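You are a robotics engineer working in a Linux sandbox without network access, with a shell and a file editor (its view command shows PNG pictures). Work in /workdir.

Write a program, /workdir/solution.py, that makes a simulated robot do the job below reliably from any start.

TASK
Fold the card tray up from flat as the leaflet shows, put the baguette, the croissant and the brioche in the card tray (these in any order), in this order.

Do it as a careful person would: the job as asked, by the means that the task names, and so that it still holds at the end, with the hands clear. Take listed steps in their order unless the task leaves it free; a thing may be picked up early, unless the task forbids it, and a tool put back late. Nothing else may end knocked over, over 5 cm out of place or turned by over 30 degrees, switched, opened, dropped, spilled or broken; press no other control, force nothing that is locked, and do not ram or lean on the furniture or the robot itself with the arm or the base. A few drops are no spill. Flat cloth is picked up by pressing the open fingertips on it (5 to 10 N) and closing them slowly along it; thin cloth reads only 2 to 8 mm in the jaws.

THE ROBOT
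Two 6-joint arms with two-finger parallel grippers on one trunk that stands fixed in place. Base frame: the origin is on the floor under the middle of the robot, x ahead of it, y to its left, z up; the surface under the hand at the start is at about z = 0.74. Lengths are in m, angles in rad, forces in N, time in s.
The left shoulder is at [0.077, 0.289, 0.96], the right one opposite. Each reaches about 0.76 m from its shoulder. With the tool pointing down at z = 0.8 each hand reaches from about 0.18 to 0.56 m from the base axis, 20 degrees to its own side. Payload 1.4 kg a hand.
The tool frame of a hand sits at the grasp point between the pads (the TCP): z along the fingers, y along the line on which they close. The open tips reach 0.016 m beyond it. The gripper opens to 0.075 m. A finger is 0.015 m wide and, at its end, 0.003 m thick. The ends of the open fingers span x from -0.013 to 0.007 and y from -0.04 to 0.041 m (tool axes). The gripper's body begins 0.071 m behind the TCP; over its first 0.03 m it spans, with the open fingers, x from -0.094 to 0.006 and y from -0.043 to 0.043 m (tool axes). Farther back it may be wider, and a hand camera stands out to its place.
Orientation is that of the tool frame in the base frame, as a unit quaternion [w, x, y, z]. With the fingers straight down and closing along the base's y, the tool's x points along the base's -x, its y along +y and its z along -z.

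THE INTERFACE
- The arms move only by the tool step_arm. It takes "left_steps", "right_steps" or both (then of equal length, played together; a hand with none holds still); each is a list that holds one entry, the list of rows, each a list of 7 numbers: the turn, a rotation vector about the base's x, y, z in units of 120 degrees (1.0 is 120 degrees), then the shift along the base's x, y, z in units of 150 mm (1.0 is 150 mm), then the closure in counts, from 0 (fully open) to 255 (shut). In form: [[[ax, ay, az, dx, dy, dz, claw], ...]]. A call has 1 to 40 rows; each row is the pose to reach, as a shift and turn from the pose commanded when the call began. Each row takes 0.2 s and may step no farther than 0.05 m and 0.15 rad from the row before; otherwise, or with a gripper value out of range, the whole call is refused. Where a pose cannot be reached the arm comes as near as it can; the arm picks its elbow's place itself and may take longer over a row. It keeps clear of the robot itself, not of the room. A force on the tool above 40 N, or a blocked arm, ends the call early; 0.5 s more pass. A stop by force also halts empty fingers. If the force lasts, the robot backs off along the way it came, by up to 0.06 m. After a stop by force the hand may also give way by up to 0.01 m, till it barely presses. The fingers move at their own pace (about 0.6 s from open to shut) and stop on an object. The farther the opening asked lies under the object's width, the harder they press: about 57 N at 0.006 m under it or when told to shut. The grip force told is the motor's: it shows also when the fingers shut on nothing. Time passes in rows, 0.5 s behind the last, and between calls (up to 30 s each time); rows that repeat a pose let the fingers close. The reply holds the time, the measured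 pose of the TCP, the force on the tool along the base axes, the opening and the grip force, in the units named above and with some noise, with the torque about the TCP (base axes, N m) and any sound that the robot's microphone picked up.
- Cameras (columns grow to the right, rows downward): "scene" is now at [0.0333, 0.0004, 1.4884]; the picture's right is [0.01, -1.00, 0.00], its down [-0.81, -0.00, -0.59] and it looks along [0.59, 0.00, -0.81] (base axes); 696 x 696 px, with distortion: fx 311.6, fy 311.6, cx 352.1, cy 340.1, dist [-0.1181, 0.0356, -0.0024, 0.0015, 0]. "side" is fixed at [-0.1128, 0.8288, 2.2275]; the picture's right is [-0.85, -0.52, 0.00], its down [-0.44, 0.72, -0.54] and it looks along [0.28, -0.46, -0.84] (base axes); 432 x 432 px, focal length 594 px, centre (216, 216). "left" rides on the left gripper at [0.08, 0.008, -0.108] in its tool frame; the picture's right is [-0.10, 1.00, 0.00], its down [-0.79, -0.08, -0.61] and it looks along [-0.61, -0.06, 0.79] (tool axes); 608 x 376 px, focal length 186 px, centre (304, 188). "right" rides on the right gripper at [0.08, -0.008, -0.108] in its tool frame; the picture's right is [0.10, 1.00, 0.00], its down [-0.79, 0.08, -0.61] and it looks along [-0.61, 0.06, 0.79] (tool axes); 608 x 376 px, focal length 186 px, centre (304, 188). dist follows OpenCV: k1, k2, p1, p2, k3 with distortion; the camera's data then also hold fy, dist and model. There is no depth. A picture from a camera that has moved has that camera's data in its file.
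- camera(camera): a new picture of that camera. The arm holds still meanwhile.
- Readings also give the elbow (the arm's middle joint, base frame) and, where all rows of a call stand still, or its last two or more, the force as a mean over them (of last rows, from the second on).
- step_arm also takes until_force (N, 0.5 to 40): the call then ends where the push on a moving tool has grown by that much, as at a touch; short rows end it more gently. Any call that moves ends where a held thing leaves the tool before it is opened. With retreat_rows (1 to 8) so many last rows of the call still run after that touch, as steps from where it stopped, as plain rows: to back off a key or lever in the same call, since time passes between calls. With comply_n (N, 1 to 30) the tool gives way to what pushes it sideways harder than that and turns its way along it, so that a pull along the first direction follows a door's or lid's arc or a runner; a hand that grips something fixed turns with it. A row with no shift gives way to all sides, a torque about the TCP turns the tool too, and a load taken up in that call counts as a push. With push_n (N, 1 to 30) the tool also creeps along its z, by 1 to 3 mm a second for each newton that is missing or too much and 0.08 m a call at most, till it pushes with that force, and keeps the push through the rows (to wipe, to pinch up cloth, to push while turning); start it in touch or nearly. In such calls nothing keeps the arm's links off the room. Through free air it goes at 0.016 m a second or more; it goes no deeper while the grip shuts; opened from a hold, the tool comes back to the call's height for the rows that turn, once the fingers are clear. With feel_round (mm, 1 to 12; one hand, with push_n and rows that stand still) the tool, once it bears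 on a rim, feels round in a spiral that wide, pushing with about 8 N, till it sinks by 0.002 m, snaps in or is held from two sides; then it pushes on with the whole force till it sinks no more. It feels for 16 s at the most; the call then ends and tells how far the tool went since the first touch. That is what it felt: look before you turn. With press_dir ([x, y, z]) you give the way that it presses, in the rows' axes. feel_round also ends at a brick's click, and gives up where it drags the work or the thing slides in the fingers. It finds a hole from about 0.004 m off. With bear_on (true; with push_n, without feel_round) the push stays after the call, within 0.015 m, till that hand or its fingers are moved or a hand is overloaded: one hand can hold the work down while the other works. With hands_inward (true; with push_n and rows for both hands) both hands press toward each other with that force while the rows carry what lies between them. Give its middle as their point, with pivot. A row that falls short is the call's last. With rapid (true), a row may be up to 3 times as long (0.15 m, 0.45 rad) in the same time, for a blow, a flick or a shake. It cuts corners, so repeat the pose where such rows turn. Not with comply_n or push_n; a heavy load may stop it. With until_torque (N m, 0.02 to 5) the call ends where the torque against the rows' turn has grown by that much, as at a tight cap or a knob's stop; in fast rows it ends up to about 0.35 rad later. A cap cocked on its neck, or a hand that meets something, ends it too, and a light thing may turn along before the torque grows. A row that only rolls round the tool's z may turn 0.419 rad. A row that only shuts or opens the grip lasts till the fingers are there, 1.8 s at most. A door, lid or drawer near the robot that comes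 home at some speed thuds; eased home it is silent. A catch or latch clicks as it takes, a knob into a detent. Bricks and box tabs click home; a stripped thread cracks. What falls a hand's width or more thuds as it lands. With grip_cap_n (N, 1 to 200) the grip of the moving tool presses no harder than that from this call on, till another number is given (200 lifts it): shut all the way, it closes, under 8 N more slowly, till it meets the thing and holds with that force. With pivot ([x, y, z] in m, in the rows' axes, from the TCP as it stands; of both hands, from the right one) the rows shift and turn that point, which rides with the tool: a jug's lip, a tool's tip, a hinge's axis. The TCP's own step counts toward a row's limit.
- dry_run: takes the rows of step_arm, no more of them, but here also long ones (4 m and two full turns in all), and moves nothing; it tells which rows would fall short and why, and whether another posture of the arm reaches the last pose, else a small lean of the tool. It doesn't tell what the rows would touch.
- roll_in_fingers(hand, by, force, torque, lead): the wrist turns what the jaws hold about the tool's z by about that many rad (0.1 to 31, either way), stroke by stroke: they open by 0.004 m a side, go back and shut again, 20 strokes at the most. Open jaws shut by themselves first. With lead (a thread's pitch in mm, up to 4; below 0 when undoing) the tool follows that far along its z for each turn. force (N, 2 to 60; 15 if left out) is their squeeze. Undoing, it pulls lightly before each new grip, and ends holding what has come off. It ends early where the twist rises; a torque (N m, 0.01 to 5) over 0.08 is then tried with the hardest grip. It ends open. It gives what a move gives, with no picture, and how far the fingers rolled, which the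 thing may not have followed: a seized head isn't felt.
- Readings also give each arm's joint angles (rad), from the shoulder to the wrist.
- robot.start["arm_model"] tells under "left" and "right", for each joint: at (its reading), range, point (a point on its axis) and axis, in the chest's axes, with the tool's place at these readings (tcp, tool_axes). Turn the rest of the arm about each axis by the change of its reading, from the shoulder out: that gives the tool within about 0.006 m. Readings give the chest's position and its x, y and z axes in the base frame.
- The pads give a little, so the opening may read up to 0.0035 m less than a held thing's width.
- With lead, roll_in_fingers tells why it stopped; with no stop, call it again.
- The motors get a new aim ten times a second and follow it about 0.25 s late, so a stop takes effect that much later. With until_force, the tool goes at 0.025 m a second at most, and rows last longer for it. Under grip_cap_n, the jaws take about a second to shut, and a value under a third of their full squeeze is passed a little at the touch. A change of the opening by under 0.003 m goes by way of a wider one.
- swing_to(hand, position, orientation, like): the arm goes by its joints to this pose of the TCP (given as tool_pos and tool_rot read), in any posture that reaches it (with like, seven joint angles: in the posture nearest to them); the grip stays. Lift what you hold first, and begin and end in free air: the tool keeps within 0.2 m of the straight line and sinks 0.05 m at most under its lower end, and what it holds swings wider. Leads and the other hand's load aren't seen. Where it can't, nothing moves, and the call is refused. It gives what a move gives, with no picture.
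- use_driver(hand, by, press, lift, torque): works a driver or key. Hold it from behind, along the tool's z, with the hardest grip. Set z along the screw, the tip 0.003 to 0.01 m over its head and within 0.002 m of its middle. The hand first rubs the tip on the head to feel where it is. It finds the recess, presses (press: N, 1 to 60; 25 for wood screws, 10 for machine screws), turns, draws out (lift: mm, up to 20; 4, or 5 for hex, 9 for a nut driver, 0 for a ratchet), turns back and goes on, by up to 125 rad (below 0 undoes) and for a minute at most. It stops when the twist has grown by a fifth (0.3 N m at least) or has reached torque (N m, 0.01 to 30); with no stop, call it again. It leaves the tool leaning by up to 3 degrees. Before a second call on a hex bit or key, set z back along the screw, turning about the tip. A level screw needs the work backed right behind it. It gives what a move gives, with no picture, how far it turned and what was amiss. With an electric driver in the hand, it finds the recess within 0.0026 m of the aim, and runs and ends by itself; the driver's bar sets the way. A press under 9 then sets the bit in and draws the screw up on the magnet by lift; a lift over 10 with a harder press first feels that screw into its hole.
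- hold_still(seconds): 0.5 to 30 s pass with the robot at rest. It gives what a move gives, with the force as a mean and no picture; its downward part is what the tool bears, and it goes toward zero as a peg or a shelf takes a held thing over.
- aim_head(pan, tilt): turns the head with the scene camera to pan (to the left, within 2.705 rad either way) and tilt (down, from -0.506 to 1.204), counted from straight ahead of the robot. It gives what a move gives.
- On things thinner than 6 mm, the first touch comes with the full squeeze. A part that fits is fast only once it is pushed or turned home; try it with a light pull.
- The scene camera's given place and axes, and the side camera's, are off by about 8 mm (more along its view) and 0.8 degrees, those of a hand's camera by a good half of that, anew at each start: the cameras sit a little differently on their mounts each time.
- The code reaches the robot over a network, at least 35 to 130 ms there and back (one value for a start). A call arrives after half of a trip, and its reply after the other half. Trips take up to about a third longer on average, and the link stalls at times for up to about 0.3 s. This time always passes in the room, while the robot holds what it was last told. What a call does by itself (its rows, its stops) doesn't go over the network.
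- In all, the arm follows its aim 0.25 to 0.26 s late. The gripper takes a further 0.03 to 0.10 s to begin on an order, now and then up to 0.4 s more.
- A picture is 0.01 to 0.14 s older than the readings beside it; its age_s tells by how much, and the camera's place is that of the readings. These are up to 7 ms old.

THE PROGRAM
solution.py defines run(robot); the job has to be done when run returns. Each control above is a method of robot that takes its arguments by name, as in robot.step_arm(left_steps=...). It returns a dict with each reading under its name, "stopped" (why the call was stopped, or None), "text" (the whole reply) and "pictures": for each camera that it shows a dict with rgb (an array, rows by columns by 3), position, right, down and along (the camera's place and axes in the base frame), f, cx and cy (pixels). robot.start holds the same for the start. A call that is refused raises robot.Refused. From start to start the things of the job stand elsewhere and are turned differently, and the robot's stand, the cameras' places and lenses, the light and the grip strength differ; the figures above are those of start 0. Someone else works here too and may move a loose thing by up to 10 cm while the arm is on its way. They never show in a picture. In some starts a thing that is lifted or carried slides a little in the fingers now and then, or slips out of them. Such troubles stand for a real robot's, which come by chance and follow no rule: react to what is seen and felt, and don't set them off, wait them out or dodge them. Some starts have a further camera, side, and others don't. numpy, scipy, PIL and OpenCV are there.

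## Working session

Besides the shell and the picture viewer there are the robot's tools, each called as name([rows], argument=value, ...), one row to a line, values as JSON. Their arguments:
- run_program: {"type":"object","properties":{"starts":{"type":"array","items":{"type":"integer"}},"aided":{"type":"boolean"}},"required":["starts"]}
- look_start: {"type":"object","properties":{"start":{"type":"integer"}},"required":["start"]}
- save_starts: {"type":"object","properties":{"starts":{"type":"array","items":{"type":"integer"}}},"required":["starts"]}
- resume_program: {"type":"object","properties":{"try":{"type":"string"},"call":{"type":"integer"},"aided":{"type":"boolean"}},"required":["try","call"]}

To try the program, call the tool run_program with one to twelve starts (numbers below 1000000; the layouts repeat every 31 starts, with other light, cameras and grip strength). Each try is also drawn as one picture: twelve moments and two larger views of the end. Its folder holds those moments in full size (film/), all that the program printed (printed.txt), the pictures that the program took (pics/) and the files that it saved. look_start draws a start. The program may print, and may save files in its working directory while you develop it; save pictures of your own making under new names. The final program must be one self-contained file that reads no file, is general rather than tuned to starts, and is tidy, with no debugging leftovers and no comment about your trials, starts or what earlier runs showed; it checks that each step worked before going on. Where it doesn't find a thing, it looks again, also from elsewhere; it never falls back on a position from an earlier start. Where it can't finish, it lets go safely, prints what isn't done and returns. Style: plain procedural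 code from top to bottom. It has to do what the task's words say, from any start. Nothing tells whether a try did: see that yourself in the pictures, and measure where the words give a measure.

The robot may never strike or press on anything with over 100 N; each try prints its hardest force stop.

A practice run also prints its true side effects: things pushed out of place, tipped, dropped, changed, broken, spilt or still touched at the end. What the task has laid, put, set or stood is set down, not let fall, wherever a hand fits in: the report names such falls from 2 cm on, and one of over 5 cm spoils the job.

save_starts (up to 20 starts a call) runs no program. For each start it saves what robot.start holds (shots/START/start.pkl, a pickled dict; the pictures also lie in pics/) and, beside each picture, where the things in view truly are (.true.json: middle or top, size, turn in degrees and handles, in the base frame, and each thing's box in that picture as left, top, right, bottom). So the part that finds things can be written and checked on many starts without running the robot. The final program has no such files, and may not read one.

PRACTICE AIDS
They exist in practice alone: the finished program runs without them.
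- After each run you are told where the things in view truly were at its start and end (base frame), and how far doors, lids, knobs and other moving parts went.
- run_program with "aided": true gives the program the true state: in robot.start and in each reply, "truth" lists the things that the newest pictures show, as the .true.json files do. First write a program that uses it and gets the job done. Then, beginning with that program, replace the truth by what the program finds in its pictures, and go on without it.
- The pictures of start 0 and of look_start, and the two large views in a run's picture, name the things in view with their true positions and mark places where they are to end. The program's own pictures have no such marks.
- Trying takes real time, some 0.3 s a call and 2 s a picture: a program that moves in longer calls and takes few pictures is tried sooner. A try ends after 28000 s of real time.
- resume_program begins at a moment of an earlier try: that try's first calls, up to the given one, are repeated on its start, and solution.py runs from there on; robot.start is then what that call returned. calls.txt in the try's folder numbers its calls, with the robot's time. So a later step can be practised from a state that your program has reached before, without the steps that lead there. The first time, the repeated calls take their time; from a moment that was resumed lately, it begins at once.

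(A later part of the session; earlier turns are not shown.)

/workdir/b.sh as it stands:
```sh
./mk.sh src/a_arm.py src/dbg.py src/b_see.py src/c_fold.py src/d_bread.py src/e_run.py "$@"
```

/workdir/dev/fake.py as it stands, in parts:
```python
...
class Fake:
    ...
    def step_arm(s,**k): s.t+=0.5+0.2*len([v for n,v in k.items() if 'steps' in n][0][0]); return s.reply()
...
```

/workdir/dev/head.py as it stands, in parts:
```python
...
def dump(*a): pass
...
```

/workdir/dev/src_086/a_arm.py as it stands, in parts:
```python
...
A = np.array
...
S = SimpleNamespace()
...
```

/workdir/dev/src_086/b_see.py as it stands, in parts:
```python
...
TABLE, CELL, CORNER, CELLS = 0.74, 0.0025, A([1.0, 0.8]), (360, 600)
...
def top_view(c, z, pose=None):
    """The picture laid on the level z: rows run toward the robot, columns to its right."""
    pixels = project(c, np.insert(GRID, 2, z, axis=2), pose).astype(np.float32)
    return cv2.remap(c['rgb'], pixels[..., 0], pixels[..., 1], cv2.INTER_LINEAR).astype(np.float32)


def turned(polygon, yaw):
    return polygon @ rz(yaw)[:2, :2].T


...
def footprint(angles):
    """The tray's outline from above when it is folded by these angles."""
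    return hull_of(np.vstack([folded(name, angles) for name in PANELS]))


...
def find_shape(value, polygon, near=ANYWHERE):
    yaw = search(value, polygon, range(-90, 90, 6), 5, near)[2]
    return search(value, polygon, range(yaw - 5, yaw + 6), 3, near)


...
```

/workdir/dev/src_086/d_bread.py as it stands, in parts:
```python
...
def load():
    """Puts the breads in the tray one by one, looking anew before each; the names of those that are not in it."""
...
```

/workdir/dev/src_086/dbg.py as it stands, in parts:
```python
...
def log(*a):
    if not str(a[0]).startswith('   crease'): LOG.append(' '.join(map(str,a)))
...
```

```bash
cd /workdir; tail -42 runs/086_start23/log.txt | cut -c1-200; echo; grep -n "TROUBLE\|plan\|shift\|NOTE" runs/086_start3/log.txt | cut -c1-220 | head -50
```

```text
  option croissant left 0.27 [ 0.  17.4 -8.  -6. ] [ 0 90 -8 -6]
  option brioche left 1.42 [  0. 300. -32.   0.] [  0 -90 -32   0]
  option brioche right 1.48 [  0.   0. -24.   0.] [  0.  90. -32.  -6.]
BREAD croissant left
  option croissant left 0.27 [ 0.  17.4 -8.  -6. ] [ 0 90 -8 -6]
  see 0.69 0.94 [  2.7948 -12.5003] 0 [0.4775 0.005 ]
    true [0.486, 0.02, 0.771] 99.0
  option croissant left 0.79 [ 0.  17.4 -8.  -6. ] [ 0 90 -8 -6]
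  see 0.64 0.94 [-0.9796  2.9563] 0 [0.48   0.0075]
    true [0.486, 0.02, 0.771] 99.0
  touch [  38.4 -215.4   19.3] [  40.3715 -217.7795   16.8817] 0.075 [-7.6, 4.3, 6.5]
  see 0.49 0.94 [-5.8595  2.5107] 6 [0.4775 0.01  ]
  gripped [  38.  -214.7   19.4] 0.0419 4.8
  gripped [  38.  -214.8   19.3] 0.0419 5.1
   fit 82 88 0.0 [-0.6  0.2  0.4] [-10.7  -7.8  -0.8] []
  locate left [0.4614 0.2329 0.7411] [-2.9 -3.2  3.5]
  see 0.49 0.94 [ 3.4656 -1.1428] -6 [0.405 0.255]
  touch [-46.   35.    6.6] [-38.8275  35.3625   4.8209] 0.0419 [-2.5, 0.0, 12.8]
  let go 0.0577 0.0
   fit 415 627 0.037 [-0.1  0.1 -0.6] [10.9  0.8 -0.5] []
survey [0.4491 0.227  0.741 ] -1.4 edge 0.346 board (array([ 0.49 , -0.055]), -82) [0.499, -0.057, 0.746]
    #362  tray [0.448, 0.221, 0.741] -91.0 tilt 0 F=86 B=86 RFe=90 RBe=90 LFe=90 LBe=90 Ro=89 Rt=88 Ri=92 Lo=89 Lt=89 Li=90
  bread baguette 0.79 [ 0.505  -0.1475] 8 [0.513, -0.152, 0.77] 99.0
  bread croissant 0.39 [0.415 0.26 ] -85 [0.411, 0.27, 0.761] 178.0
  bread brioche 0.78 [ 0.525  -0.0625] -84 [0.529, -0.064, 0.78] 99.0
  option baguette left 3.84 [  0.    9.4 -40.  -18. ] [  0. -90. -40. -12.]
  option brioche left 1.42 [  0. 300. -32.   0.] [  0 -90 -32   0]
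  option brioche right 1.48 [  0.   0. -24.   0.] [  0.  90. -32.  -6.]
BREAD brioche right
  option brioche right 1.48 [  0.   0. -24.   0.] [  0.  90. -32.  -6.]
  see 0.5 0.94 [5.7842 1.9586] 0 [ 0.5275 -0.06  ]
    true [0.529, -0.064, 0.78] 99.0
  touch [  92.3 -284.    13.3] [  99.394  -284.6664   13.    ] 0.0749 [-8.5, -3.5, 7.0]
  see 0.29 0.94 [-4.6173  4.7931] 0 [ 0.5275 -0.055 ]
  gripped [  92.3 -281.4   20. ] 0.054 7.6
   fit 34 63 0.009 [ 0.3 -0.1 -0.3] [33.8  0.   4.5] []
  locate right [0.4153 0.2278 0.7426] [ 2.3 -2.5 -0.7]
  see 0.45 0.94 [ 0.3702 -2.4839] 3 [0.4525 0.1675]
  NOTE stopped in row 9 (right hand): the arm was blocked; the commanded pose is now the measured one
  NOTE right hand out of reach, approached as far as the arm can: row 1 (row 1: joint 3 at its end (1 is at the shoulder); short by 0.005 m and 0.017 rad)
TROUBLE a pose is out of reach
  NOTE stopped in row 19 (right hand): the arm was blocked; the commanded pose is now the measured one

12:shift [0.37  0.145] [-0.0506 -0.1667] 13.71104530115204
13:plan 1.15 [ 0.    -0.18   0.001] [16. -8. 15.]
22:shift [0.37  0.145] [ 0.0073 -0.0277] 0.04242984044743634
23:plan 1.11 [ 0.    -0.14   0.001] [ 15. -10.   1.]
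31:shift [0.37  0.145] [ 0.0003 -0.0009] -0.22054684837296332
33:plan 0.07 [ 0.02  -0.09   0.001] [25.  0.  0.]
40:  NOTE left hand out of reach, approached as far as the arm can: row 6 (row 6: the arm would meet the robot's body; short by 0.005 m and 0.0 rad)
41:TROUBLE fold_wall a pose is out of reach
45:shift [0.37  0.145] [ 0.0012 -0.0001] 0.01899929020167236
47:plan: body
48:plan: body
49:plan: body
50:plan: body
51:plan: body
52:plan: body
53:TROUBLE fold_wall the two hands cannot both reach the tray
57:shift [0.375 0.145] [ 0.0061 -0.0001] -0.0052695634606504125
59:plan: body
60:plan: body
61:plan: body
62:plan: body
63:plan: body
64:plan: body
65:TROUBLE fold_wall the two hands cannot both reach the tray
69:shift [0.375 0.145] [ 0.0062 -0.0001] 0.015368054081748895
71:plan: body
72:plan: body
73:plan: body
74:plan: body
75:plan: body
76:plan: body
77:TROUBLE fold_wall the two hands cannot both reach the tray
81:shift [0.375 0.145] [0.0062 0.    ] 0.007404765650988534
83:plan: body
84:plan: body
85:plan: body
86:plan: body
87:plan: body
88:plan: body
89:TROUBLE fold_wall the two hands cannot both reach the tray
```

```bash
cd /workdir; python3 - <<'E'
import cv2,numpy as np
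a=[cv2.imread('runs/086_start19/pics/%s_scene.png'%k)[150:520,150:560] for k in ('765','800')]
cv2.imwrite('/tmp/v.png',cv2.resize(np.hstack(a),None,fx=1.6,fy=1.6))
E
sed -n 28,45p runs/086_start3/log.txt | cut -c1-200; sed -n 1,200p runs/086_start3/calls.txt | cut -c1-160 | sed -n 50,75p
```

```text
   fit 336 363 0.0 [ 0.3  0.2 -0.2] [ 0.3 -0.9 -0.2] []
survey [0.3697 0.1459 0.741 ] 0.2 edge 0.254 board (array([ 0.52  , -0.1975]), 0) [0.519, -0.2, 0.746]
    #42  tray [0.366, 0.142, 0.741] -90.0 tilt 0 
shift [0.37  0.145] [ 0.0003 -0.0009] -0.22054684837296332
STEP fold_wall (-1,)
plan 0.07 [ 0.02  -0.09   0.001] [25.  0.  0.]
(0, 0) (0, 50) (0.04, 22, 58)
   fit 253 286 0.0 [ 0.6 -0.3 -0.3] [ 8.  -6.6 -0.1] []
  locate right [0.3617 0.1525 0.7462] [ 1.1 -1.  -3.3]
hold [ 18.5 -91.8  -0.5] [3.5, -1.7, 18.5]
   fit 259 293 0.0 [ 0.2 -0.1 -0.2] [0.6 0.9 2.2] []
  locate left [0.3691 0.145  0.74  ] [-0.2 -2.8  0.2]
  NOTE left hand out of reach, approached as far as the arm can: row 6 (row 6: the arm would meet the robot's body; short by 0.005 m and 0.0 rad)
TROUBLE fold_wall a pose is out of reach
   fit 324 350 0.0 [0.3 0.2 0. ] [ 1.2 -0.1 -0.2] []
survey [0.3688 0.1451 0.741 ] -0.0 edge 0.254 board (array([ 0.52  , -0.1975]), 0) [0.519, -0.2, 0.746]
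    #58  tray [0.365, 0.141, 0.741] -90.0 tilt 0 
shift [0.37  0.145] [ 0.0012 -0.0001] 0.01899929020167236
50 41.8 s dry_run
51 44.1 s step_arm
52 44.2 s dry_run
53 47.8 s step_arm
54 47.9 s camera
55 49.4 s dry_run
56 49.5 s dry_run
57 49.6 s dry_run
58 53.1 s step_arm
59 53.2 s camera
60 53.5 s dry_run
61 55.6 s step_arm
62 55.7 s camera
63 56.0 s dry_run
64 56.0 s dry_run
65 57.4 s step_arm
66 57.5 s dry_run
67 57.6 s dry_run
68 59.4 s step_arm
69 59.4 s dry_run
70 59.5 s dry_run
71 61.9 s step_arm
72 62.0 s dry_run
73 62.1 s dry_run
74 64.0 s step_arm
75 64.0 s dry_run
```

View /tmp/v.png

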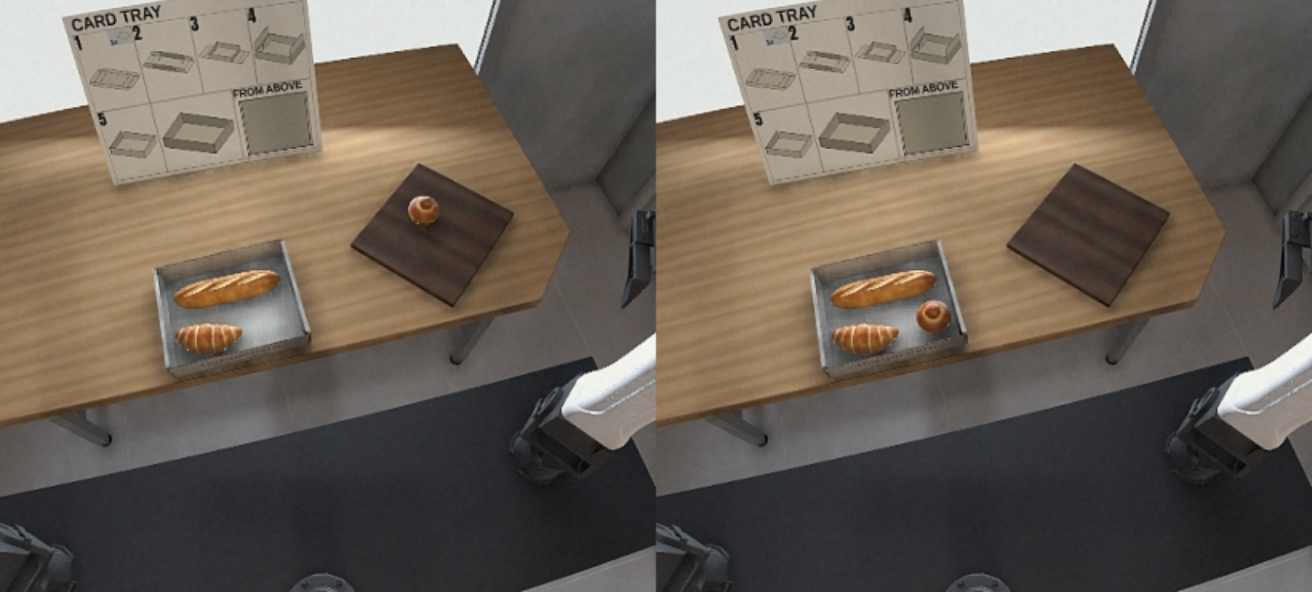

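```bash
cd /workdir; cat > /tmp/t19.py <<'E'
import sys; sys.argv=['x']
exec(open('/workdir/dev/head.py').read())
D=[d for d in pickle.load(open('/workdir/runs/086_start19/dump.pkl','rb')) if d['tag']=='scene']
ims=[]
for d in D[-5:-3]:
    c=d['pic']; S.loading=True; S.angle=d['angles']
    top=np.log(top_view(c,TABLE+0.03)+8); top-=np.median(top[100:280,150:450],(0,1))
    grey=np.clip(top[...,2]-top[...,0],0,0.4)
    r=find_shape(grey,footprint(S.angle),(A([0.41,0.04]),0.17)); print(r)
    im=np.uint8(np.dstack([grey*600]*3)).copy()
    cv2.polylines(im,[np.int32((CORNER-r[1]-turned(footprint(S.angle),r[2]))[:,::-1]/CELL)],True,(0,255,0))
    ims.append(im[150:360,180:430])
cv2.imwrite('/tmp/v.png',cv2.resize(np.hstack(ims),None,fx=2.5,fy=2.5))
E
python3 /tmp/t19.py
```

```text
(0.18778729438781738, array([0.4175, 0.04  ]), 2)
(0.1836833357810974, array([0.4175, 0.04  ]), 2)
```

View /tmp/v.png

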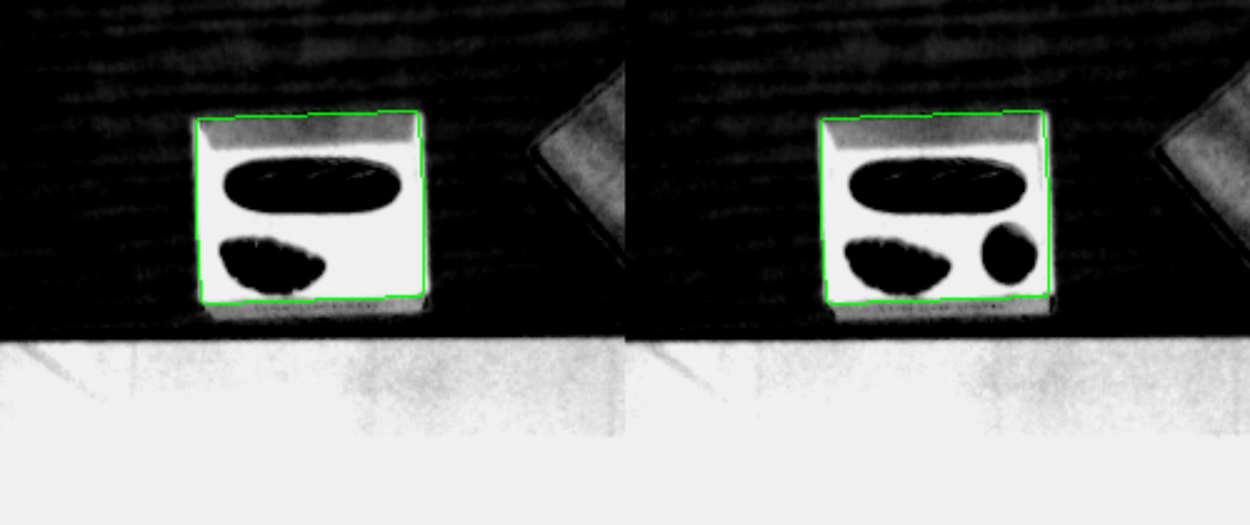

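```bash
cd /workdir; cat dev/ed.py; cat dev/fake2.py; ls runs | sed 's/_.*//' | uniq | tail -8; ls -d runs/085_* runs/086_*; grep -n "left the tool" -B3 -A3 runs/086_start7/log.txt | cut -c1-190 | head -60
```

```text
class Ed:
    def __init__(s,p): s.p='/workdir/src/'+p; s.t=open(s.p).read()
    def __enter__(s): return s
    def __exit__(s,e,*a):
        if not e: open(s.p,'w').write(s.t)
    def r(s,a,b,n=1):
        assert s.t.count(a)>=1,('missing',a)
        assert n==0 or s.t.count(a)==n,('count',s.t.count(a),a)
        s.t=s.t.replace(a,b)
    def fn(s,name,new):
        i=s.t.index('def '+name+'('); import re
        m=re.search(r'\n\n\n(?=\S)',s.t[i:]); j=i+m.start()+3 if m else len(s.t)
        s.t=s.t[:i]+(new.strip('\n')+('\n\n\n' if m else '\n') if new else '')+s.t[j:]
# the whole job against a perfect arm
import sys,pickle; src=open('/workdir/dev/fake.py').read().split("def locate")[0]; exec(src)
L=pickle.load(open('/workdir/dev/layouts.pkl','rb'))
def locate(h,held=None): S.white[h]=A([150,150,150.]); S.eye[h]=(np.eye(3),A([0.08,0,-0.108])); return picture(h)
def roll_flap(*a): return True
def raise_wall(a,*x): S.angle['wall',a]=40; return True
def flat_in_jaws(): return True
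def raise_flap(*a): return True
def pinch_end(*a): S.clicks=2; return True
def flush(): pass
def dump(*a): pass
def note(r): pass
_s=survey
def survey():
    if not hasattr(S,'frame'):
        S.c=_s(); S.breads=find_breads(S.c); S.breads={n:(S.tray[0]+S.tray[1]@m,y+yaw_of(S.tray[1])) for n,(m,y) in S.breads.items()}; S.done={}
    S.frame={h:S.tray for h in SIDE}
    for h in SIDE: park(h)
    return S.c
_d=drag
def drag(way,turn):
    _d(way,turn)
_pb=push_board
def push_board(way):
    _pb(way); S.board=(S.board[0]+way,S.board[1])
_fb=find_breads
def find_breads(c):
    if not hasattr(S,'done'): return _fb(c)
    return {**{n:(to_tray(m),y-yaw_of(S.tray[1])) for n,(m,y) in S.breads.items()},**S.done}
def see_bread(hand,c,middle,*a): return middle,0
_p=put
def put(hand,name,berth,R,o): _p(hand,name,berth,R,o); S.done[name]=(berth,90)
def opening(h): return 0.045 if S.loading and S.claw.get(h)==255 else S.last[h+'_opening']
for k in list(map(int,sys.argv[1:])) or range(31):
    LOG.clear(); S.__dict__.clear(); f=Fake(k); print(k,end=' '); run(f)
    print('   edge %.2f'%S.edge,np.round(S.tray[0][:2],2),[l.split()[1] for l in LOG if l.startswith('plan')],f.n,round(f.t),[l[:60] for l in LOG if l.startswith(('TROUBLE','push'))],flush=True)
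    if len(sys.argv)<5: print('\n'.join(l for l in LOG if l.startswith(('BREAD','  option'))))
079
080
081
082
083
084
085
086
runs/085_start0
runs/085_start1
runs/085_start10
runs/085_start11
runs/085_start13
runs/085_start16
runs/085_start2
runs/085_start23
runs/085_start24
runs/085_start29
runs/085_start4
runs/085_start7
runs/086_start1
runs/086_start16
runs/086_start19
runs/086_start22
runs/086_start23
runs/086_start24
runs/086_start28
runs/086_start29
runs/086_start3
runs/086_start4
runs/086_start7
runs/086_start8
57-   rolled 4,3.4 26,31.0 w 35.6 roll 51 [-7.  1.  2.] 47.7 17.6 F=68 Lo=-3 Lt=2
58-   shut 2,3.6 35,4.0 w 32.7 roll 1 [-3. -1.  1.] 47.2 17.7 F=32 LFe=9 Lo=-2 Lt=0
59-   rolled 6,3.8 26,29.0 w 32.1 roll 52 [-6.  1.  2.] 44.9 17.7 F=83 Lo=-6 Lt=2 Li=2
60:  NOTE stopped in row 7 (left hand): the held thing left the tool; the commanded pose is now the measured one
61-   shut 13,3.6 35,4.2 w 22.1 roll 2 [-0.  0. -0.] 2.6 19.4 F=54 LFe=-9 Lo=0 Lt=0 Li=0
62-   faces 3,10.2 4,10.2 w 1.1 roll 1 [-4. -1.  0.] 56.0 20.6 F=91 LFe=1
63-   rolled -3,5.5 -2,6.3 w 1.1 roll 51 [-8.  1.  2.] 56.3 17.9 F=140 RFe=-4
--
98-   rolled -1,8.0 21,35.3 w 35.4 roll 51 [-1. -0.  8.] 45.2 20.0 B=70 LBe=13 Lo=-4 Lt=3
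99-   shut 2,3.5 36,4.0 w 33.5 roll 1 [ 5. -1.  0.] 48.1 19.3 B=30 Lo=-0 Lt=0
100-   rolled -1,8.3 20,34.0 w 33.2 roll 51 [-3. -0.  9.] 46.4 18.7 B=80 Lo=-6 Lt=4
101:  NOTE stopped in row 7 (left hand): the held thing left the tool; the commanded pose is now the measured one
102:  NOTE stopped in row 2 (left hand): the held thing left the tool; the commanded pose is now the measured one
103-   shut 9,7.2 33,7.6 w 24.8 roll 1 [1. 1. 0.] 0.8 1.9 B=46 LBe=0 Lo=1 Lt=0
104-   faces 9,15.0 10,15.1 w 1.1 roll 2 [6. 0. 1.] 56.0 0.8 B=92 LBe=3
105-   rolled -5,13.7 -4,14.6 w 1.1 roll 51 [1. 1. 6.] 56.0 0.9 B=140 RBe=-2 LBe=-1
```

```bash
cd /workdir; grep -h "NOTE" runs/085_*/log.txt runs/086_*/log.txt | grep -v "heard" | cut -c1-210 | sed 's/row [0-9]*/row N/g' | sort | uniq -c | sort -rn | head -40; grep -H "TROUBLE" runs/086_*/log.txt | cut -c1-150
```

```text
      6   NOTE stopped in row N (left hand): the held thing left the tool; the commanded pose is now the measured one
      2   NOTE stopped in row N (right hand): the held thing left the tool; the commanded pose is now the measured one
      2   NOTE stopped in row N (right hand): the force on the tool passed its limit at 40 N (the readings are from after the stop); the commanded pose is now the measured one
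      2   NOTE stopped in row N (right hand): the arm was blocked; the commanded pose is now the measured one
      2   NOTE right hand out of reach, approached as far as the arm can: row N (row N: the arm would meet the robot's body; short by 0.009 m and 0.0 rad)
      1   NOTE stopped in row N (left hand): the force on the tool passed its limit at 43 N (the readings are from after the stop); the commanded pose is now the measured one
      1   NOTE stopped in row N (left hand): the force on the tool passed its limit at 40 N (the readings are from after the stop); the commanded pose is now the measured one
      1   NOTE right hand out of reach, approached as far as the arm can: row N (row N: the arm would meet the robot's body; short by 0.004 m and 0.0 rad)
      1   NOTE right hand out of reach, approached as far as the arm can: row N (row N: joint 3 at its end (1 is at the shoulder); short by 0.005 m and 0.017 rad)
      1   NOTE left hand out of reach, approached as far as the arm can: row N (row N: the arm would meet the robot's body; short by 0.005 m and 0.0 rad)
      1   NOTE left hand out of reach, approached as far as the arm can: row N (row N: the arm can't take that pose from this posture; short by 0.0 m and 0.052 rad)
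runs/086_start23/log.txt:TROUBLE a pose is out of reach
runs/086_start28/log.txt:TROUBLE fold_wall stopped in row 3 (left hand): the force on the tool passed its limit at 40 N (the readings are from after t
runs/086_start28/log.txt:TROUBLE the tray is not where it was
runs/086_start29/log.txt:TROUBLE fold_wall the tray is not where it was
runs/086_start29/log.txt:TROUBLE fold_wall the tray is not to be seen
runs/086_start3/log.txt:TROUBLE fold_wall a pose is out of reach
runs/086_start3/log.txt:TROUBLE fold_wall the two hands cannot both reach the tray
runs/086_start3/log.txt:TROUBLE fold_wall the two hands cannot both reach the tray
runs/086_start3/log.txt:TROUBLE fold_wall the two hands cannot both reach the tray
runs/086_start3/log.txt:TROUBLE fold_wall the two hands cannot both reach the tray
runs/086_start4/log.txt:TROUBLE the tray is not where it was
runs/086_start4/log.txt:TROUBLE the tray is not where it was
runs/086_start4/log.txt:TROUBLE the tray is not where it was
runs/086_start7/log.txt:TROUBLE fold_wall a pose is out of reach
runs/086_start7/log.txt:TROUBLE fold_wall a pose is out of reach
runs/086_start8/log.txt:TROUBLE the baguette is not in the fingers
```

```bash
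cd /workdir; grep -n "out of reach" -B8 -A2 runs/086_start7/log.txt | cut -c1-200 | head -60; echo ------; grep -n "TROUBLE fold_wall" -B14 -A16 runs/086_start28/log.txt | cut -c1-170; echo -----; grep -n "TROUBLE" -B6 runs/086_start8/log.txt | cut -c1-170
```

```text
15-   fit 260 287 0.0 [-1.2  4.6 -3.8] [ -2.  -11.5 -15.8] []
16-  locate right [0.5051 0.2565 0.7568] [ 3.1 -3.6  3.8]
17-   fit 333 383 0.0 [-0.8 -0.2  0.5] [2.3 0.3 0.2] []
18-  locate left [0.5064 0.244  0.7414] [ 0.1 -0.6  1.7]
19-  nudge right 0.091
20-  nudge right 0.091
21-  nudge right 0.091
22-  nudge right 0.091
23:  NOTE right hand out of reach, approached as far as the arm can: row 34 (row 34: the arm would meet the robot's body; short by 0.009 m and 0.0 rad)
24:TROUBLE fold_wall a pose is out of reach
25-   fit 296 330 0.001 [-0.2 -0.  -0.9] [1.8 0.  0.1] []
26-survey [0.3857 0.1672 0.741 ] 7.9 edge 0.294 board (array([ 0.4575, -0.22  ]), -14) [0.469, -0.224, 0.746]
--
98-   rolled -1,8.0 21,35.3 w 35.4 roll 51 [-1. -0.  8.] 45.2 20.0 B=70 LBe=13 Lo=-4 Lt=3
99-   shut 2,3.5 36,4.0 w 33.5 roll 1 [ 5. -1.  0.] 48.1 19.3 B=30 Lo=-0 Lt=0
100-   rolled -1,8.3 20,34.0 w 33.2 roll 51 [-3. -0.  9.] 46.4 18.7 B=80 Lo=-6 Lt=4
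101-  NOTE stopped in row 7 (left hand): the held thing left the tool; the commanded pose is now the measured one
102-  NOTE stopped in row 2 (left hand): the held thing left the tool; the commanded pose is now the measured one
103-   shut 9,7.2 33,7.6 w 24.8 roll 1 [1. 1. 0.] 0.8 1.9 B=46 LBe=0 Lo=1 Lt=0
104-   faces 9,15.0 10,15.1 w 1.1 roll 2 [6. 0. 1.] 56.0 0.8 B=92 LBe=3
105-   rolled -5,13.7 -4,14.6 w 1.1 roll 51 [1. 1. 6.] 56.0 0.9 B=140 RBe=-2 LBe=-1
106:  NOTE left hand out of reach, approached as far as the arm can: row 1 (row 1: the arm can't take that pose from this posture; short by 0.0 m and 0.052 rad)
107:TROUBLE fold_wall a pose is out of reach
108-   fit 328 369 0.002 [-0.2  0.   0. ] [ 6.8  1.5 -0. ] [  0. -17.]
109-survey [0.3882 0.1485 0.741 ] -0.0 edge 0.294 board (array([ 0.4575, -0.22  ]), -14) [0.469, -0.224, 0.746]
------
80-hold [ 18.9 -92.4   0.4] [0.3, -3.2, 16.9]
81-   fit 194 220 0.0 [-0.1  0.5 -0.2] [ 2.  -0.3  0.2] [0.]
82-  locate left [0.3872 0.1099 0.7407] [-0.2  2.2  1.6]
83-   down [97.7 -1. ] [-0.2 -5.1] 0.0 
84-   meet [92.3 -0.3] [-6.3 -1.8] 0.0 
85-   push [81.3 -0.4] [-7.9 -3.3] 0.0 
86-   lift [80.   2.2] [-10.6   3.4] 0.0 LBe=1
87-   rise [64.4 48.2] [-1.9  2.9] 0.0 LBe=35
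88-   free [93.1 75.2] [0.2 3.7] 0.0 LBe=12
89-   shut 4,3.6 40,4.1 w 36.0 roll 1 [ 7. -0.  0.] 51.0 17.4 
90-   rolled -7,-2.3 17,24.7 w 36.0 roll 48 [3. 0. 4.] 51.4 16.0 B=48
91-   shut -1,3.0 35,3.1 w 36.0 roll 0 [ 6. -1. -1.] 51.0 16.6 B=18 LBe=8
92-   rolled -8,-3.9 16,22.8 w 36.0 roll 48 [ 3. -0.  1.] 51.0 17.1 B=65
93-  NOTE stopped in row 3 (left hand): the force on the tool passed its limit at 40 N (the readings are from after the stop); the commanded pose is now the measured one
94:TROUBLE fold_wall stopped in row 3 (left hand): the force on the tool passed its limit at 40 N (the readings are from after the stop); the commanded pose is now the me
95-   fit 149 157 0.0 [-0.3 -0.  -0.5] [19.5 -0.5 -0.3] [ 0. -1.]
96-survey [0.388  0.1131 0.741 ] -0.5 edge 0.294 board (array([ 0.5075, -0.24  ]), 8) [0.52, -0.243, 0.746]
97-    #143  tray [0.389, 0.111, 0.741] -90.0 tilt 0 F=84 B=30 RFe=-1 LFe=-2 LBe=4 Lo=1
98-shift [0.385 0.11 ] [-0.003  -0.0031] 0.5208907675861193
99-STEP fold_wall (1,)
100-plan -0.55 [ 0.02  -0.09   0.001] [25.  0.  0.]
101-(0, 0) (0, 50) (0.155, 0, 60)
102-   fit 159 191 0.0 [-0.2  0.   0.1] [ 0.2 -0.8 -0.7] [ 0. -1.]
103-  locate right [0.3878 0.114  0.7459] [2.2 1.6 1.3]
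104-hold [ 18.4 -92.6   0. ] [-1.0, -3.4, 18.3]
105-   fit 75 106 0.0 [-0.4  0.   0.2] [ 1.9  1.6 -0.1] [0. 0.]
106-  locate left [0.386  0.1115 0.7409] [0.2 2.2 1.4]
107-   shut 11,6.6 34,6.9 w 22.4 roll 1 [ 6. -1.  1.] 3.2 18.5 B=35 LBe=-2
108-   faces 0,24.9 1,24.9 w 1.0 roll 0 [ 5. -1.  7.] 51.4 17.9 B=90
109-   rolled -12,8.9 -12,9.7 w 1.0 roll 50 [-5. -0. 12.] 50.7 17.8 B=139 RBe=-20
110-   round -7,13.0 18,13.2 w 24.1 roll 0 [-5.  1.  0.] 0.8 16.5 B=82 RBe=-4 LBe=16
-----
250-  option baguette right 1.25 [ 0.  72.7 -8.  -6. ] [  0.  90.  -8. -12.]
251-  see 0.76 0.94 [-3.907  -7.5599] 0 [ 0.475 -0.32 ]
252-    true [0.477, -0.307, 0.77] -14.0
253-  touch [  53.5 -353.     7.2] [  62.6729 -352.8721   16.8817] 0.075 [0.4, -0.4, 3.3]
254-  see 0.71 1 [ 1.5505 12.2515] 0 [ 0.4775 -0.305 ]
255-  gripped [  61.3 -339.     6.8] 0.0581 3.6
256:TROUBLE the baguette is not in the fingers
```

```bash
cd /workdir; grep -H "passed its limit" -B4 runs/085_*/log.txt | grep -v TROUBLE | cut -c1-190; python3 - <<'E'
import json,glob,os
print(os.listdir('runs/086_start28'))
E
grep -n "def main\|def run" src/m_*.py; cat src/m_w.py src/m_b.py
```

```text
runs/085_start23/log.txt-   shut 13,13.7 20,13.6 w 7.8 roll 0 [-6. -3. 18.] 53.5 17.1 F=54 LFe=-12
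runs/085_start23/log.txt-   round 19,4.5 44,5.8 w 24.4 roll 3 [-6. 14.  8.] 3.6 18.1 F=26 LFe=-28
runs/085_start23/log.txt-   grip 27,7.8 40,8.8 w 12.7 roll 4 [-7.  9. 15.] 52.8 18.3 F=41 LFe=-23
runs/085_start23/log.txt-   held 7,10.9 7,11.9 w 1.1 roll 56 [-25.  11.  18.] 53.5 18.6 F=143 RFe=-12 LFe=-2
runs/085_start23/log.txt:  NOTE stopped in row 2 (right hand): the force on the tool passed its limit at 40 N (the readings are from after the stop); the commanded pose is now the measured o
--
runs/085_start4/log.txt-   shut 15,13.6 24,13.8 w 8.7 roll 1 [-5. -3. 20.] 32.6 17.7 F=63 LFe=-7
runs/085_start4/log.txt-   round 19,4.8 45,6.3 w 25.8 roll 3 [-4. 16. 11.] 7.7 18.2 F=30 LFe=-21
runs/085_start4/log.txt-   grip 24,11.7 40,13.1 w 16.8 roll 4 [-9.  9. 23.] 40.1 16.6 F=41 LFe=-23
runs/085_start4/log.txt-   held 3,15.1 3,16.4 w 1.5 roll 55 [-15.  14.  12.] 59.2 17.9 F=143 RFe=-11 LFe=-2
runs/085_start4/log.txt:  NOTE stopped in row 15 (left hand): the force on the tool passed its limit at 43 N (the readings are from after the stop); the commanded pose is now the measured on
--
runs/085_start7/log.txt-  option brioche right 0.0 (0, 0) 0.0
runs/085_start7/log.txt-  see baguette 0.74 [30.3703 -5.1705] 0 [ 0.5625 -0.24  ] [0.555, -0.245, 0.77] 167.0
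runs/085_start7/log.txt-  see baguette 0.52 [20. 15.] -2 [ 0.5825 -0.225 ] [0.555, -0.245, 0.77] 167.0
runs/085_start7/log.txt-  see baguette 0.46 [12.5 37.5] 0 [ 0.595  -0.1875] [0.555, -0.245, 0.77] 167.0
runs/085_start7/log.txt:  NOTE stopped in row 2 (right hand): the force on the tool passed its limit at 40 N (the readings are from after the stop); the commanded pose is now the measured on
['see_391.png', 'see_430.png', 'log.txt', 'film', 'calls.txt', 'solution.py', 'see_416.png', 'see_378.png', 'see_427.png', 'see_356.png', 'see_405.png', 'see_434.png', 'see_402.png', 'printed.txt', 'see_442.png', 'see_381.png', 'see_352.png', 'see_349.png', 'pics', 'dump.pkl', 'see_409.png', 'see_385.png', 'film.png']
src/m_a.py:1:def main(robot):
src/m_b.py:2:def run(robot):
src/m_r.py:1:def main(robot):
src/m_w.py:1:def main(robot):
def main(robot):
    resume(robot,ears=(1,-1))
    for hand in ('right','left'):
        try: fold_end(hand)
        except Trouble as e:
            log('TROUBLE',e); back_off(); picture('scene'); ang()
            b=SIDE[hand]; T=true_angles(TRUTH); S.angle.update({(n,b):T[n,b] for n in ('outer','top','inner')})
        survey()
EYE={'left':(A([[-0.099503, 0.995037, 1.4e-05], [-0.786634, -0.078655, -0.612389], [-0.609349, -0.060945, 0.790556]]),A([0.0801, 0.00831, -0.11096])),'right':(A([[0.096492, 0.995334, -0.000427], [-0.786888, 0.076022, -0.612395], [-0.609505, 0.059427, 0.790552]]),A([0.08525, -0.00948, -0.11638]))}
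def run(robot):
  try:
    resume(robot,ears=(1,-1),ends=(1,-1),eye=EYE)
    S.board_home=S.board; push_board(A([0.0,-0.07]))
    attempt(clear_up)
    log('missing', load())
  finally: flush()
```

```bash
cd /workdir; grep -h "TROUBLE the tray is not where" -B2 runs/086_start4/log.txt runs/086_start28/log.txt | cut -c1-170; cat dev/hand.py; cat dev/fake.py | head -60
```

```text
  touch [  32.8 -238.7   18.8] [  36.1527 -240.361     9.966 ] 0.0417 [-7.0, 6.8, 9.1]
  let go 0.0579 0.1
TROUBLE the tray is not where it was
--
  touch [  43.6 -231.4   15.4] [  46.3433 -232.1623   15.3652] 0.0408 [-7.6, 7.5, 5.3]
  let go 0.057 0.1
TROUBLE the tray is not where it was
--
  touch [  41.1 -230.3   15.5] [  43.3008 -229.2727   15.3549] 0.0408 [-5.3, 4.5, 6.3]
  let go 0.0567 0.1
TROUBLE the tray is not where it was
--
  touch [  25.5 -295.1   10.6] [  27.6709 -293.6238   13.0034] 0.0428 [-0.6, 0.9, 6.2]
  let go 0.0588 0.1
TROUBLE the tray is not where it was
import sys,pickle,glob,json,copy,re; sys.path.insert(0,'/workdir/dev')
from refit import *
import solution
def one(run,show=None):
    D=[d for d in pickle.load(open(run+'/dump.pkl','rb')) if d['tag']=='locate']; off={h:[] for h in SIDE}; out=[]; ims=[]
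    for i,d in enumerate(D):
        if not d['loading'] and i<len(D)-1 and (i<3 or not any(x['loading'] for x in D[i:i+9])): continue
        load_hand(d); h=d['hand']; c=d['pic']; t=d['truth']['card tray']; S.frame=dict(S.frame); S.white={'left':0,'right':0}; S.tilt=dict(S.tilt); S.height={h:0 for h in SIDE}
        held=[]; names=[]
        if d['loading']:
            names=[n for n in BREADS if d['truth'][n]['centre'][2]>0.81]
            o=np.median(off[h],0); T=rz((t['yaw']+180)%180-90); S.tray=A(t['centre'])+[0.003,0.003,0],T; S.frame[h]=S.tray[0]+o*[0,0,1],T
            held=[tip_on_tray(h)+0.012*UP+1.3*loaf(n,90) for n in names]
            for n in BREADS:
                m=to_tray(A(d['truth'][n]['centre'])); y=d['truth'][n]['yaw']+90-yaw_of(T)
                if n not in names and (abs(m[:2])<0.1).all(): held.append(m+1.15*loaf(n,y))
        else: S.tray=A(t['centre']),S.frame[h][1]
        solution.picture=lambda h:c; solution.dump=lambda *a:0; LOG.clear()
        try: locate(h,held); e=S.frame[h][0]-t['centre']
        except Trouble: e=None
        if not d['loading']:
            if e is not None: off[h].append(e)
        else:
            out.append('%s%s %s n=%s'%(h[0],'*'*len(names),None if e is None else ((e-o)*1000).round().astype(int).tolist(),LOG[0].split()[1]))
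            ims.append(overlay(c,*S.dbg[0],S.dbg[1],k=1))
    pickle.dump(ims,open('/tmp/ims_%s.pkl'%run.split('start')[1],'wb'))
    return out
if __name__=='__main__':
  for k in sys.argv[1:]: print(k,' | '.join(one('/workdir/runs/'+(k if '_' in k else '085_start'+k))).replace(', ',','))
# dry run of the motion code against a perfect arm: catches slips of the pen and planning failures
import sys,pickle; exec(open('/workdir/solution.py').read())
class Fake:
    Refused=Exception
    def __init__(s,k): s.start=pickle.load(open(f'/workdir/shots/{k}/start.pkl','rb')); s.n=0; s.t=0
    def reply(s):
        r=dict(stopped=None,text=''); s.n+=1
        for h in SIDE:
            p,R=S.goal[h]; x,y,z,w=Rotation.from_matrix(R).as_quat(); r.update({h+'_tool_pos':p,h+'_tool_rot':[w,x,y,z],h+'_opening':0.075*(1-S.claw[h]/255),h+"_wrist_force":[0,0,0],h+"_gripper_force":0})
        return r
    def step_arm(s,**k): s.t+=0.5+0.2*len([v for n,v in k.items() if 'steps' in n][0][0]); return s.reply()
    def swing_to(s,**k): return s.reply()
    def dry_run(s,**k): return dict(text="")
    def hold_still(s,**k): return s.reply()
    def aim_head(s,**k): return s.reply()
    def camera(s,camera): return dict(pictures={camera:dict(s.start['pictures'][camera])})
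def locate(h,u=()): pass
def roll_flap(*a): return True
def raise_wall(*a): return True
def pinch_end(*a): S.clicks=2; return True
def tip_up_wall(*a): pass
def calibrate(h): S.eye[h]=0
def flush(): pass
def dump(*a): pass
_s=survey
def survey():
    if not hasattr(S,'frame'): _s()
    else: S.tray=S.frame['left']; S.frame['right']=S.tray
    for h in SIDE: park(h)
if __name__=='__main__':
    def log(*a):
        if a[0] in('plan','shift'): L.append(a)
    for k in list(map(int,sys.argv[1:])) or range(31):
        L=[]; S.__dict__.clear(); f=Fake(k); print(k,end=' '); run(f); print('edge %.2f'%S.edge,np.round(S.tray[0][:2],2),[float(a[1]) for a in L if a[0]=='plan'],f.n,round(f.t))
```

```bash
cd /workdir; cat > src/m_t.py <<'E'
def run(robot):
    def step(d):
        r=robot.step_arm(right_steps=[[[0,0,0,*(A(d)*t/0.15).tolist(),0] for t in list(np.linspace(0,1,9)[1:])+[1,1]]])
        print(r['right_tool_pos'],[l for l in r['text'].split('\n') if 'reach' in l or 'stopped' in l])
    step([0,0,-0.08]); step([0.03,0,0]); step([-0.03,0,0])
    step([0.3,0,0]); step([-0.3,0,0]); step([0.03,0,0]); step([-0.03,0,0])
    step([-0.2,0.1,0]); step([0.2,-0.1,0])
E
./b.sh src/m_t.py; tail -5 solution.py
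```

```text
        r=robot.step_arm(right_steps=[[[0,0,0,*(A(d)*t/0.15).tolist(),0] for t in list(np.linspace(0,1,9)[1:])+[1,1]]])
        print(r['right_tool_pos'],[l for l in r['text'].split('\n') if 'reach' in l or 'stopped' in l])
    step([0,0,-0.08]); step([0.03,0,0]); step([-0.03,0,0])
    step([0.3,0,0]); step([-0.3,0,0]); step([0.03,0,0]); step([-0.03,0,0])
    step([-0.2,0.1,0]); step([0.2,-0.1,0])
```

run_program(starts=[0], aided=true)

```text
start 0: the program ran to its end; ended at 21 s after 9 calls; force stops 0; side effects: none; picture: runs/087_start0/film.png
truly, at the start (base frame, m): card tray middle [0.397, 0.194, 0.741], turned -101.0 degrees; baguette middle [0.378, -0.218, 0.77], turned -10.0 degrees; card tray inside top [0.401, 0.193, 0.742], turned -101.0 degrees; croissant middle [0.551, -0.247, 0.771], turned -10.0 degrees; brioche middle [0.458, -0.262, 0.78], turned -10.0 degrees; card tray right front ear middle [0.263, 0.069, 0.741], turned to 0.0 degrees (shut 90.0, open 0.0); card tray right outer wall middle [0.373, 0.064, 0.741], turned to 0.0 degrees (shut 90.0, open 0.0); card tray right wall top middle [0.368, 0.04, 0.741], turned to 0.0 degrees (shut 90.0, open 0.0); card tray right inner wall middle [0.364, 0.016, 0.741], turned to 0.0 degrees (shut 90.0, open 0.0); wooden bread board middle [0.465, -0.233, 0.746], turned -10.0 degrees; card tray front wall middle [0.289, 0.215, 0.741], turned to 0.0 degrees (shut 90.0, open 0.0); card tray right back ear middle [0.477, 0.028, 0.741], turned to 0.0 degrees (shut 90.0, open 0.0); card tray back wall middle [0.506, 0.174, 0.741], turned to 0.0 degrees (shut 90.0, open 0.0); card tray left outer wall middle [0.422, 0.325, 0.741], turned to 0.0 degrees (shut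 90.0, open 0.0); card tray left front ear middle [0.318, 0.36, 0.741], turned to 0.0 degrees (shut 90.0, open 0.0); card tray left wall top middle [0.427, 0.349, 0.741], turned to 0.0 degrees (shut 90.0, open 0.0)
truly, at the end (base frame, m): card tray middle [0.397, 0.194, 0.741], turned -101.0 degrees; baguette middle [0.378, -0.218, 0.77], turned -10.0 degrees; card tray inside top [0.401, 0.193, 0.742], turned -101.0 degrees; croissant middle [0.551, -0.247, 0.771], turned -10.0 degrees; brioche middle [0.458, -0.262, 0.78], turned -10.0 degrees; wooden bread board middle [0.465, -0.233, 0.746], turned -10.0 degrees; card tray right front ear middle [0.263, 0.069, 0.741], turned to 0.0 degrees (shut 90.0, open 0.0); card tray right outer wall middle [0.373, 0.064, 0.741], turned to 0.0 degrees (shut 90.0, open 0.0); card tray right wall top middle [0.368, 0.04, 0.741], turned to 0.0 degrees (shut 90.0, open 0.0); card tray right inner wall middle [0.364, 0.016, 0.741], turned to 0.0 degrees (shut 90.0, open 0.0); card tray front wall middle [0.289, 0.215, 0.741], turned to 0.0 degrees (shut 90.0, open 0.0); card tray right back ear middle [0.477, 0.028, 0.741], turned to 0.0 degrees (shut 90.0, open 0.0); card tray back wall middle [0.506, 0.174, 0.741], turned to 0.0 degrees (shut 90.0, open 0.0); card tray left outer wall middle [0.422, 0.325, 0.741], turned to 0.0 degrees (shut 90.0, open 0.0); card tray left front ear middle [0.318, 0.36, 0.741], turned to 0.0 degrees (shut 90.0, open 0.0); card tray left wall top middle [0.427, 0.349, 0.741], turned to 0.0 degrees (shut 90.0, open 0.0)
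truly, parts that move: card tray right front ear turns from 90 (shut) to 0 (open) degrees: 0 at the start, 0 to 0 on the way, 0 at the end; card tray right outer wall turns from 90 (shut) to 0 (open) degrees: 0 at the start, 0 to 0 on the way, 0 at the end; card tray right wall top turns from 90 (shut) to 0 (open) degrees: 0 at the start, 0 to 0 on the way, 0 at the end; card tray right inner wall turns from 90 (shut) to 0 (open) degrees: 0 at the start, 0 to 0 on the way, 0 at the end; card tray front wall turns from 90 (shut) to 0 (open) degrees: 0 at the start, 0 to 0 on the way, 0 at the end; card tray right back ear turns from 90 (shut) to 0 (open) degrees: 0 at the start, 0 to 0 on the way, 0 at the end; card tray back wall turns from 90 (shut) to 0 (open) degrees: 0 at the start, 0 to 0 on the way, 0 at the end; card tray left outer wall turns from 90 (shut) to 0 (open) degrees: 0 at the start, 0 to 0 on the way, 0 at the end
[0.3492, -0.1843, 0.878] []
[0.3742, -0.183, 0.8729] []
[0.3473, -0.1879, 0.8673] []
[0.5243, -0.1801, 0.8768] ['right hand out of reach, approached as far as the arm can: row 5 (row 5: joint 4 at its end (1 is at the shoulder); short by 0.019 m and 0.0 rad)']
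[0.2177, -0.1854, 0.8732] []
[0.239, -0.1864, 0.8713] []
[0.2171, -0.1858, 0.871] []
[0.1747, -0.162, 0.8704] ["right hand out of reach, approached as far as the arm can: row 2 (row 2: the arm would meet the robot's body; short by 0.007 m and 0.0 rad)"]
[0.3719, -0.2631, 0.8722] []
```

```bash
cd /workdir; cat runs/087_start0/printed.txt; grep -h "   fit" runs/086_start4/log.txt | tail -22; cat dev/refit.py | head -30
```

```text
[0.3492, -0.1843, 0.878] []
[0.3742, -0.183, 0.8729] []
[0.3473, -0.1879, 0.8673] []
[0.5243, -0.1801, 0.8768] ['right hand out of reach, approached as far as the arm can: row 5 (row 5: joint 4 at its end (1 is at the shoulder); short by 0.019 m and 0.0 rad)']
[0.2177, -0.1854, 0.8732] []
[0.239, -0.1864, 0.8713] []
[0.2171, -0.1858, 0.871] []
[0.1747, -0.162, 0.8704] ["right hand out of reach, approached as far as the arm can: row 2 (row 2: the arm would meet the robot's body; short by 0.007 m and 0.0 rad)"]
[0.3719, -0.2631, 0.8722] []
   fit 96 96 0.0 [-0.3  0.1 -0. ] [ 0.  -0.8  4.4] [-5. -7. -0. -1.  0. -3.]
   fit 344 426 0.0 [-0.6 -0.1  0.9] [22.4  6.7 -0.2] [  4. -16.  -0.   5.  -2.   5.]
   fit 244 251 0.0 [-0.3 -0.1  0.1] [ 3.3 -3.5 -1.5] [ 3. -0. -4.  2.  0.  2.]
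   fit 119 130 0.0 [-0.8  0.5  0.2] [-4.2 -4.3  3.4] [ 4. -1.  2.  0. -8.  0.]
   fit 253 445 0.0 [-0.1 -0.   1.1] [ 8.7  1.9 -0.6] []
   fit 208 312 0.001 [-0.5  0.4 -0.9] [ 4.4  3.7 -2.6] []
   fit 167 240 0.012 [ 0.9 -0.1 -0.7] [ 9.3  3.3 -9. ] []
   fit 356 591 0.0 [-0.   0.2  0.4] [ 9.9  4.2 -0.6] []
   fit 359 589 0.0 [-0.   0.2  0.3] [ 9.8  4.2 -0.6] []
   fit 357 598 0.0 [-0.   0.2  0.3] [10.   4.3 -0.6] []
   fit 18 32 0.001 [-0.1 -0.1 -0. ] [16.1 -9.  -1. ] []
   fit 355 589 0.0 [-0.   0.2  0.3] [10.1  4.3 -0.6] []
   fit 178 203 0.013 [ 0.  -0.  -0.4] [ 2.4  0.9 -3.2] []
   fit 354 622 0.023 [ 0.   0.2 -0. ] [12.   4.1 -0.6] []
   fit 101 105 0.0 [ 0. -0. -0.] [ 0.8 -8.5 -0.5] []
   fit 362 628 0.067 [-0.   0.2  0.1] [-4.5  4.4 -0.6] []
   fit 16 20 0.008 [ 0.  -0.   0.1] [25.6  0.1 -0.2] []
   fit 353 608 0.067 [-0.1  0.2 -0.1] [-4.4  4.6 -0.6] []
   fit 24 27 0.007 [ 0.  -0.   0.1] [27.7 -0.6 -0.4] []
   fit 361 618 0.068 [-0.   0.2  0. ] [-4.4  4.5 -0.6] []
   fit 29 31 0.033 [ 0.   0.  -0.3] [ -6.2 -12.2  -0.6] []
   fit 294 533 0.18 [-0.   0.2 -0.2] [-4.2  5.5 -0.4] []
import sys,pickle,numpy as np,cv2
sys.path.insert(0,'/workdir')
import solution
from solution import *
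def overlay(c,view,bent,seen=None,k=2):
    im=cv2.resize(c['rgb'][...,::-1],None,fx=k,fy=k,interpolation=cv2.INTER_CUBIC)
    for n in PANELS: cv2.polylines(im,[np.int32((project(c,folded(n,bent),view)+.5)*k*16)],True,(0,255,0),1,cv2.LINE_AA,4)
    if seen is not None:
        for p in seen: cv2.circle(im,tuple(np.int32((p+.5)*k)),1,(0,0,255),-1)
    return im
def load_hand(d):
    d['pic']['name']=d['hand']
    S.eye=d['eye']; S.frame=d['frame']; S.angle=d['angles']; S.tilt=d.get('tilt') or {h:np.eye(3) for h in SIDE}; S.push={h:np.zeros(3) for h in SIDE}; S.last={}; S.loading=d.get('loading',False); S.unsure=d.get('unsure',set())
    for h,(p,R) in d['meas'].items():
        x,y,z,w=Rotation.from_matrix(R).as_quat(); S.last[h+'_tool_pos']=p; S.last[h+'_tool_rot']=[w,x,y,z]
if __name__=='__main__':
    D=pickle.load(open(sys.argv[1]+'/dump.pkl','rb')); d=[d for d in D if d['tag']=='locate'][int(sys.argv[2])]
    load_hand(d); h=d['hand']; c=d['pic']; S.white={}
    first=eye_pose(h)
    fit_tray(c,first,tip_on_tray(h),[0.04]*3+[0.01]*3 if len(sys.argv)>3 else [0.005]*6,40); print(LOG)
    cv2.imwrite('v/fit.png',np.vstack([overlay(c,first,S.angle,k=1.5),overlay(c,*S.dbg[0],S.dbg[1],k=1.5)]))
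```

```bash
cd /workdir; ./b.sh; python3 dev/hand.py 086_start4; python3 - <<'E'
import pickle,cv2,numpy as np
ims=pickle.load(open('/tmp/ims_4.pkl','rb')); print(len(ims))
ims=ims[-6:]
cv2.imwrite('/tmp/v.png',np.vstack([np.hstack(ims[i:i+2]) for i in (0,2,4)]))
E
```

```text
086_start4 r [-3,-2,3] n=205 | l [2,0,8] n=210 | l* None n=23 | r* [-4,-3,4] n=175 | r* [-1,9,0] n=105 | l* [-8,1,1] n=43 | l* [-8,1,1] n=39 | l* [3,10,0] n=30
8
```

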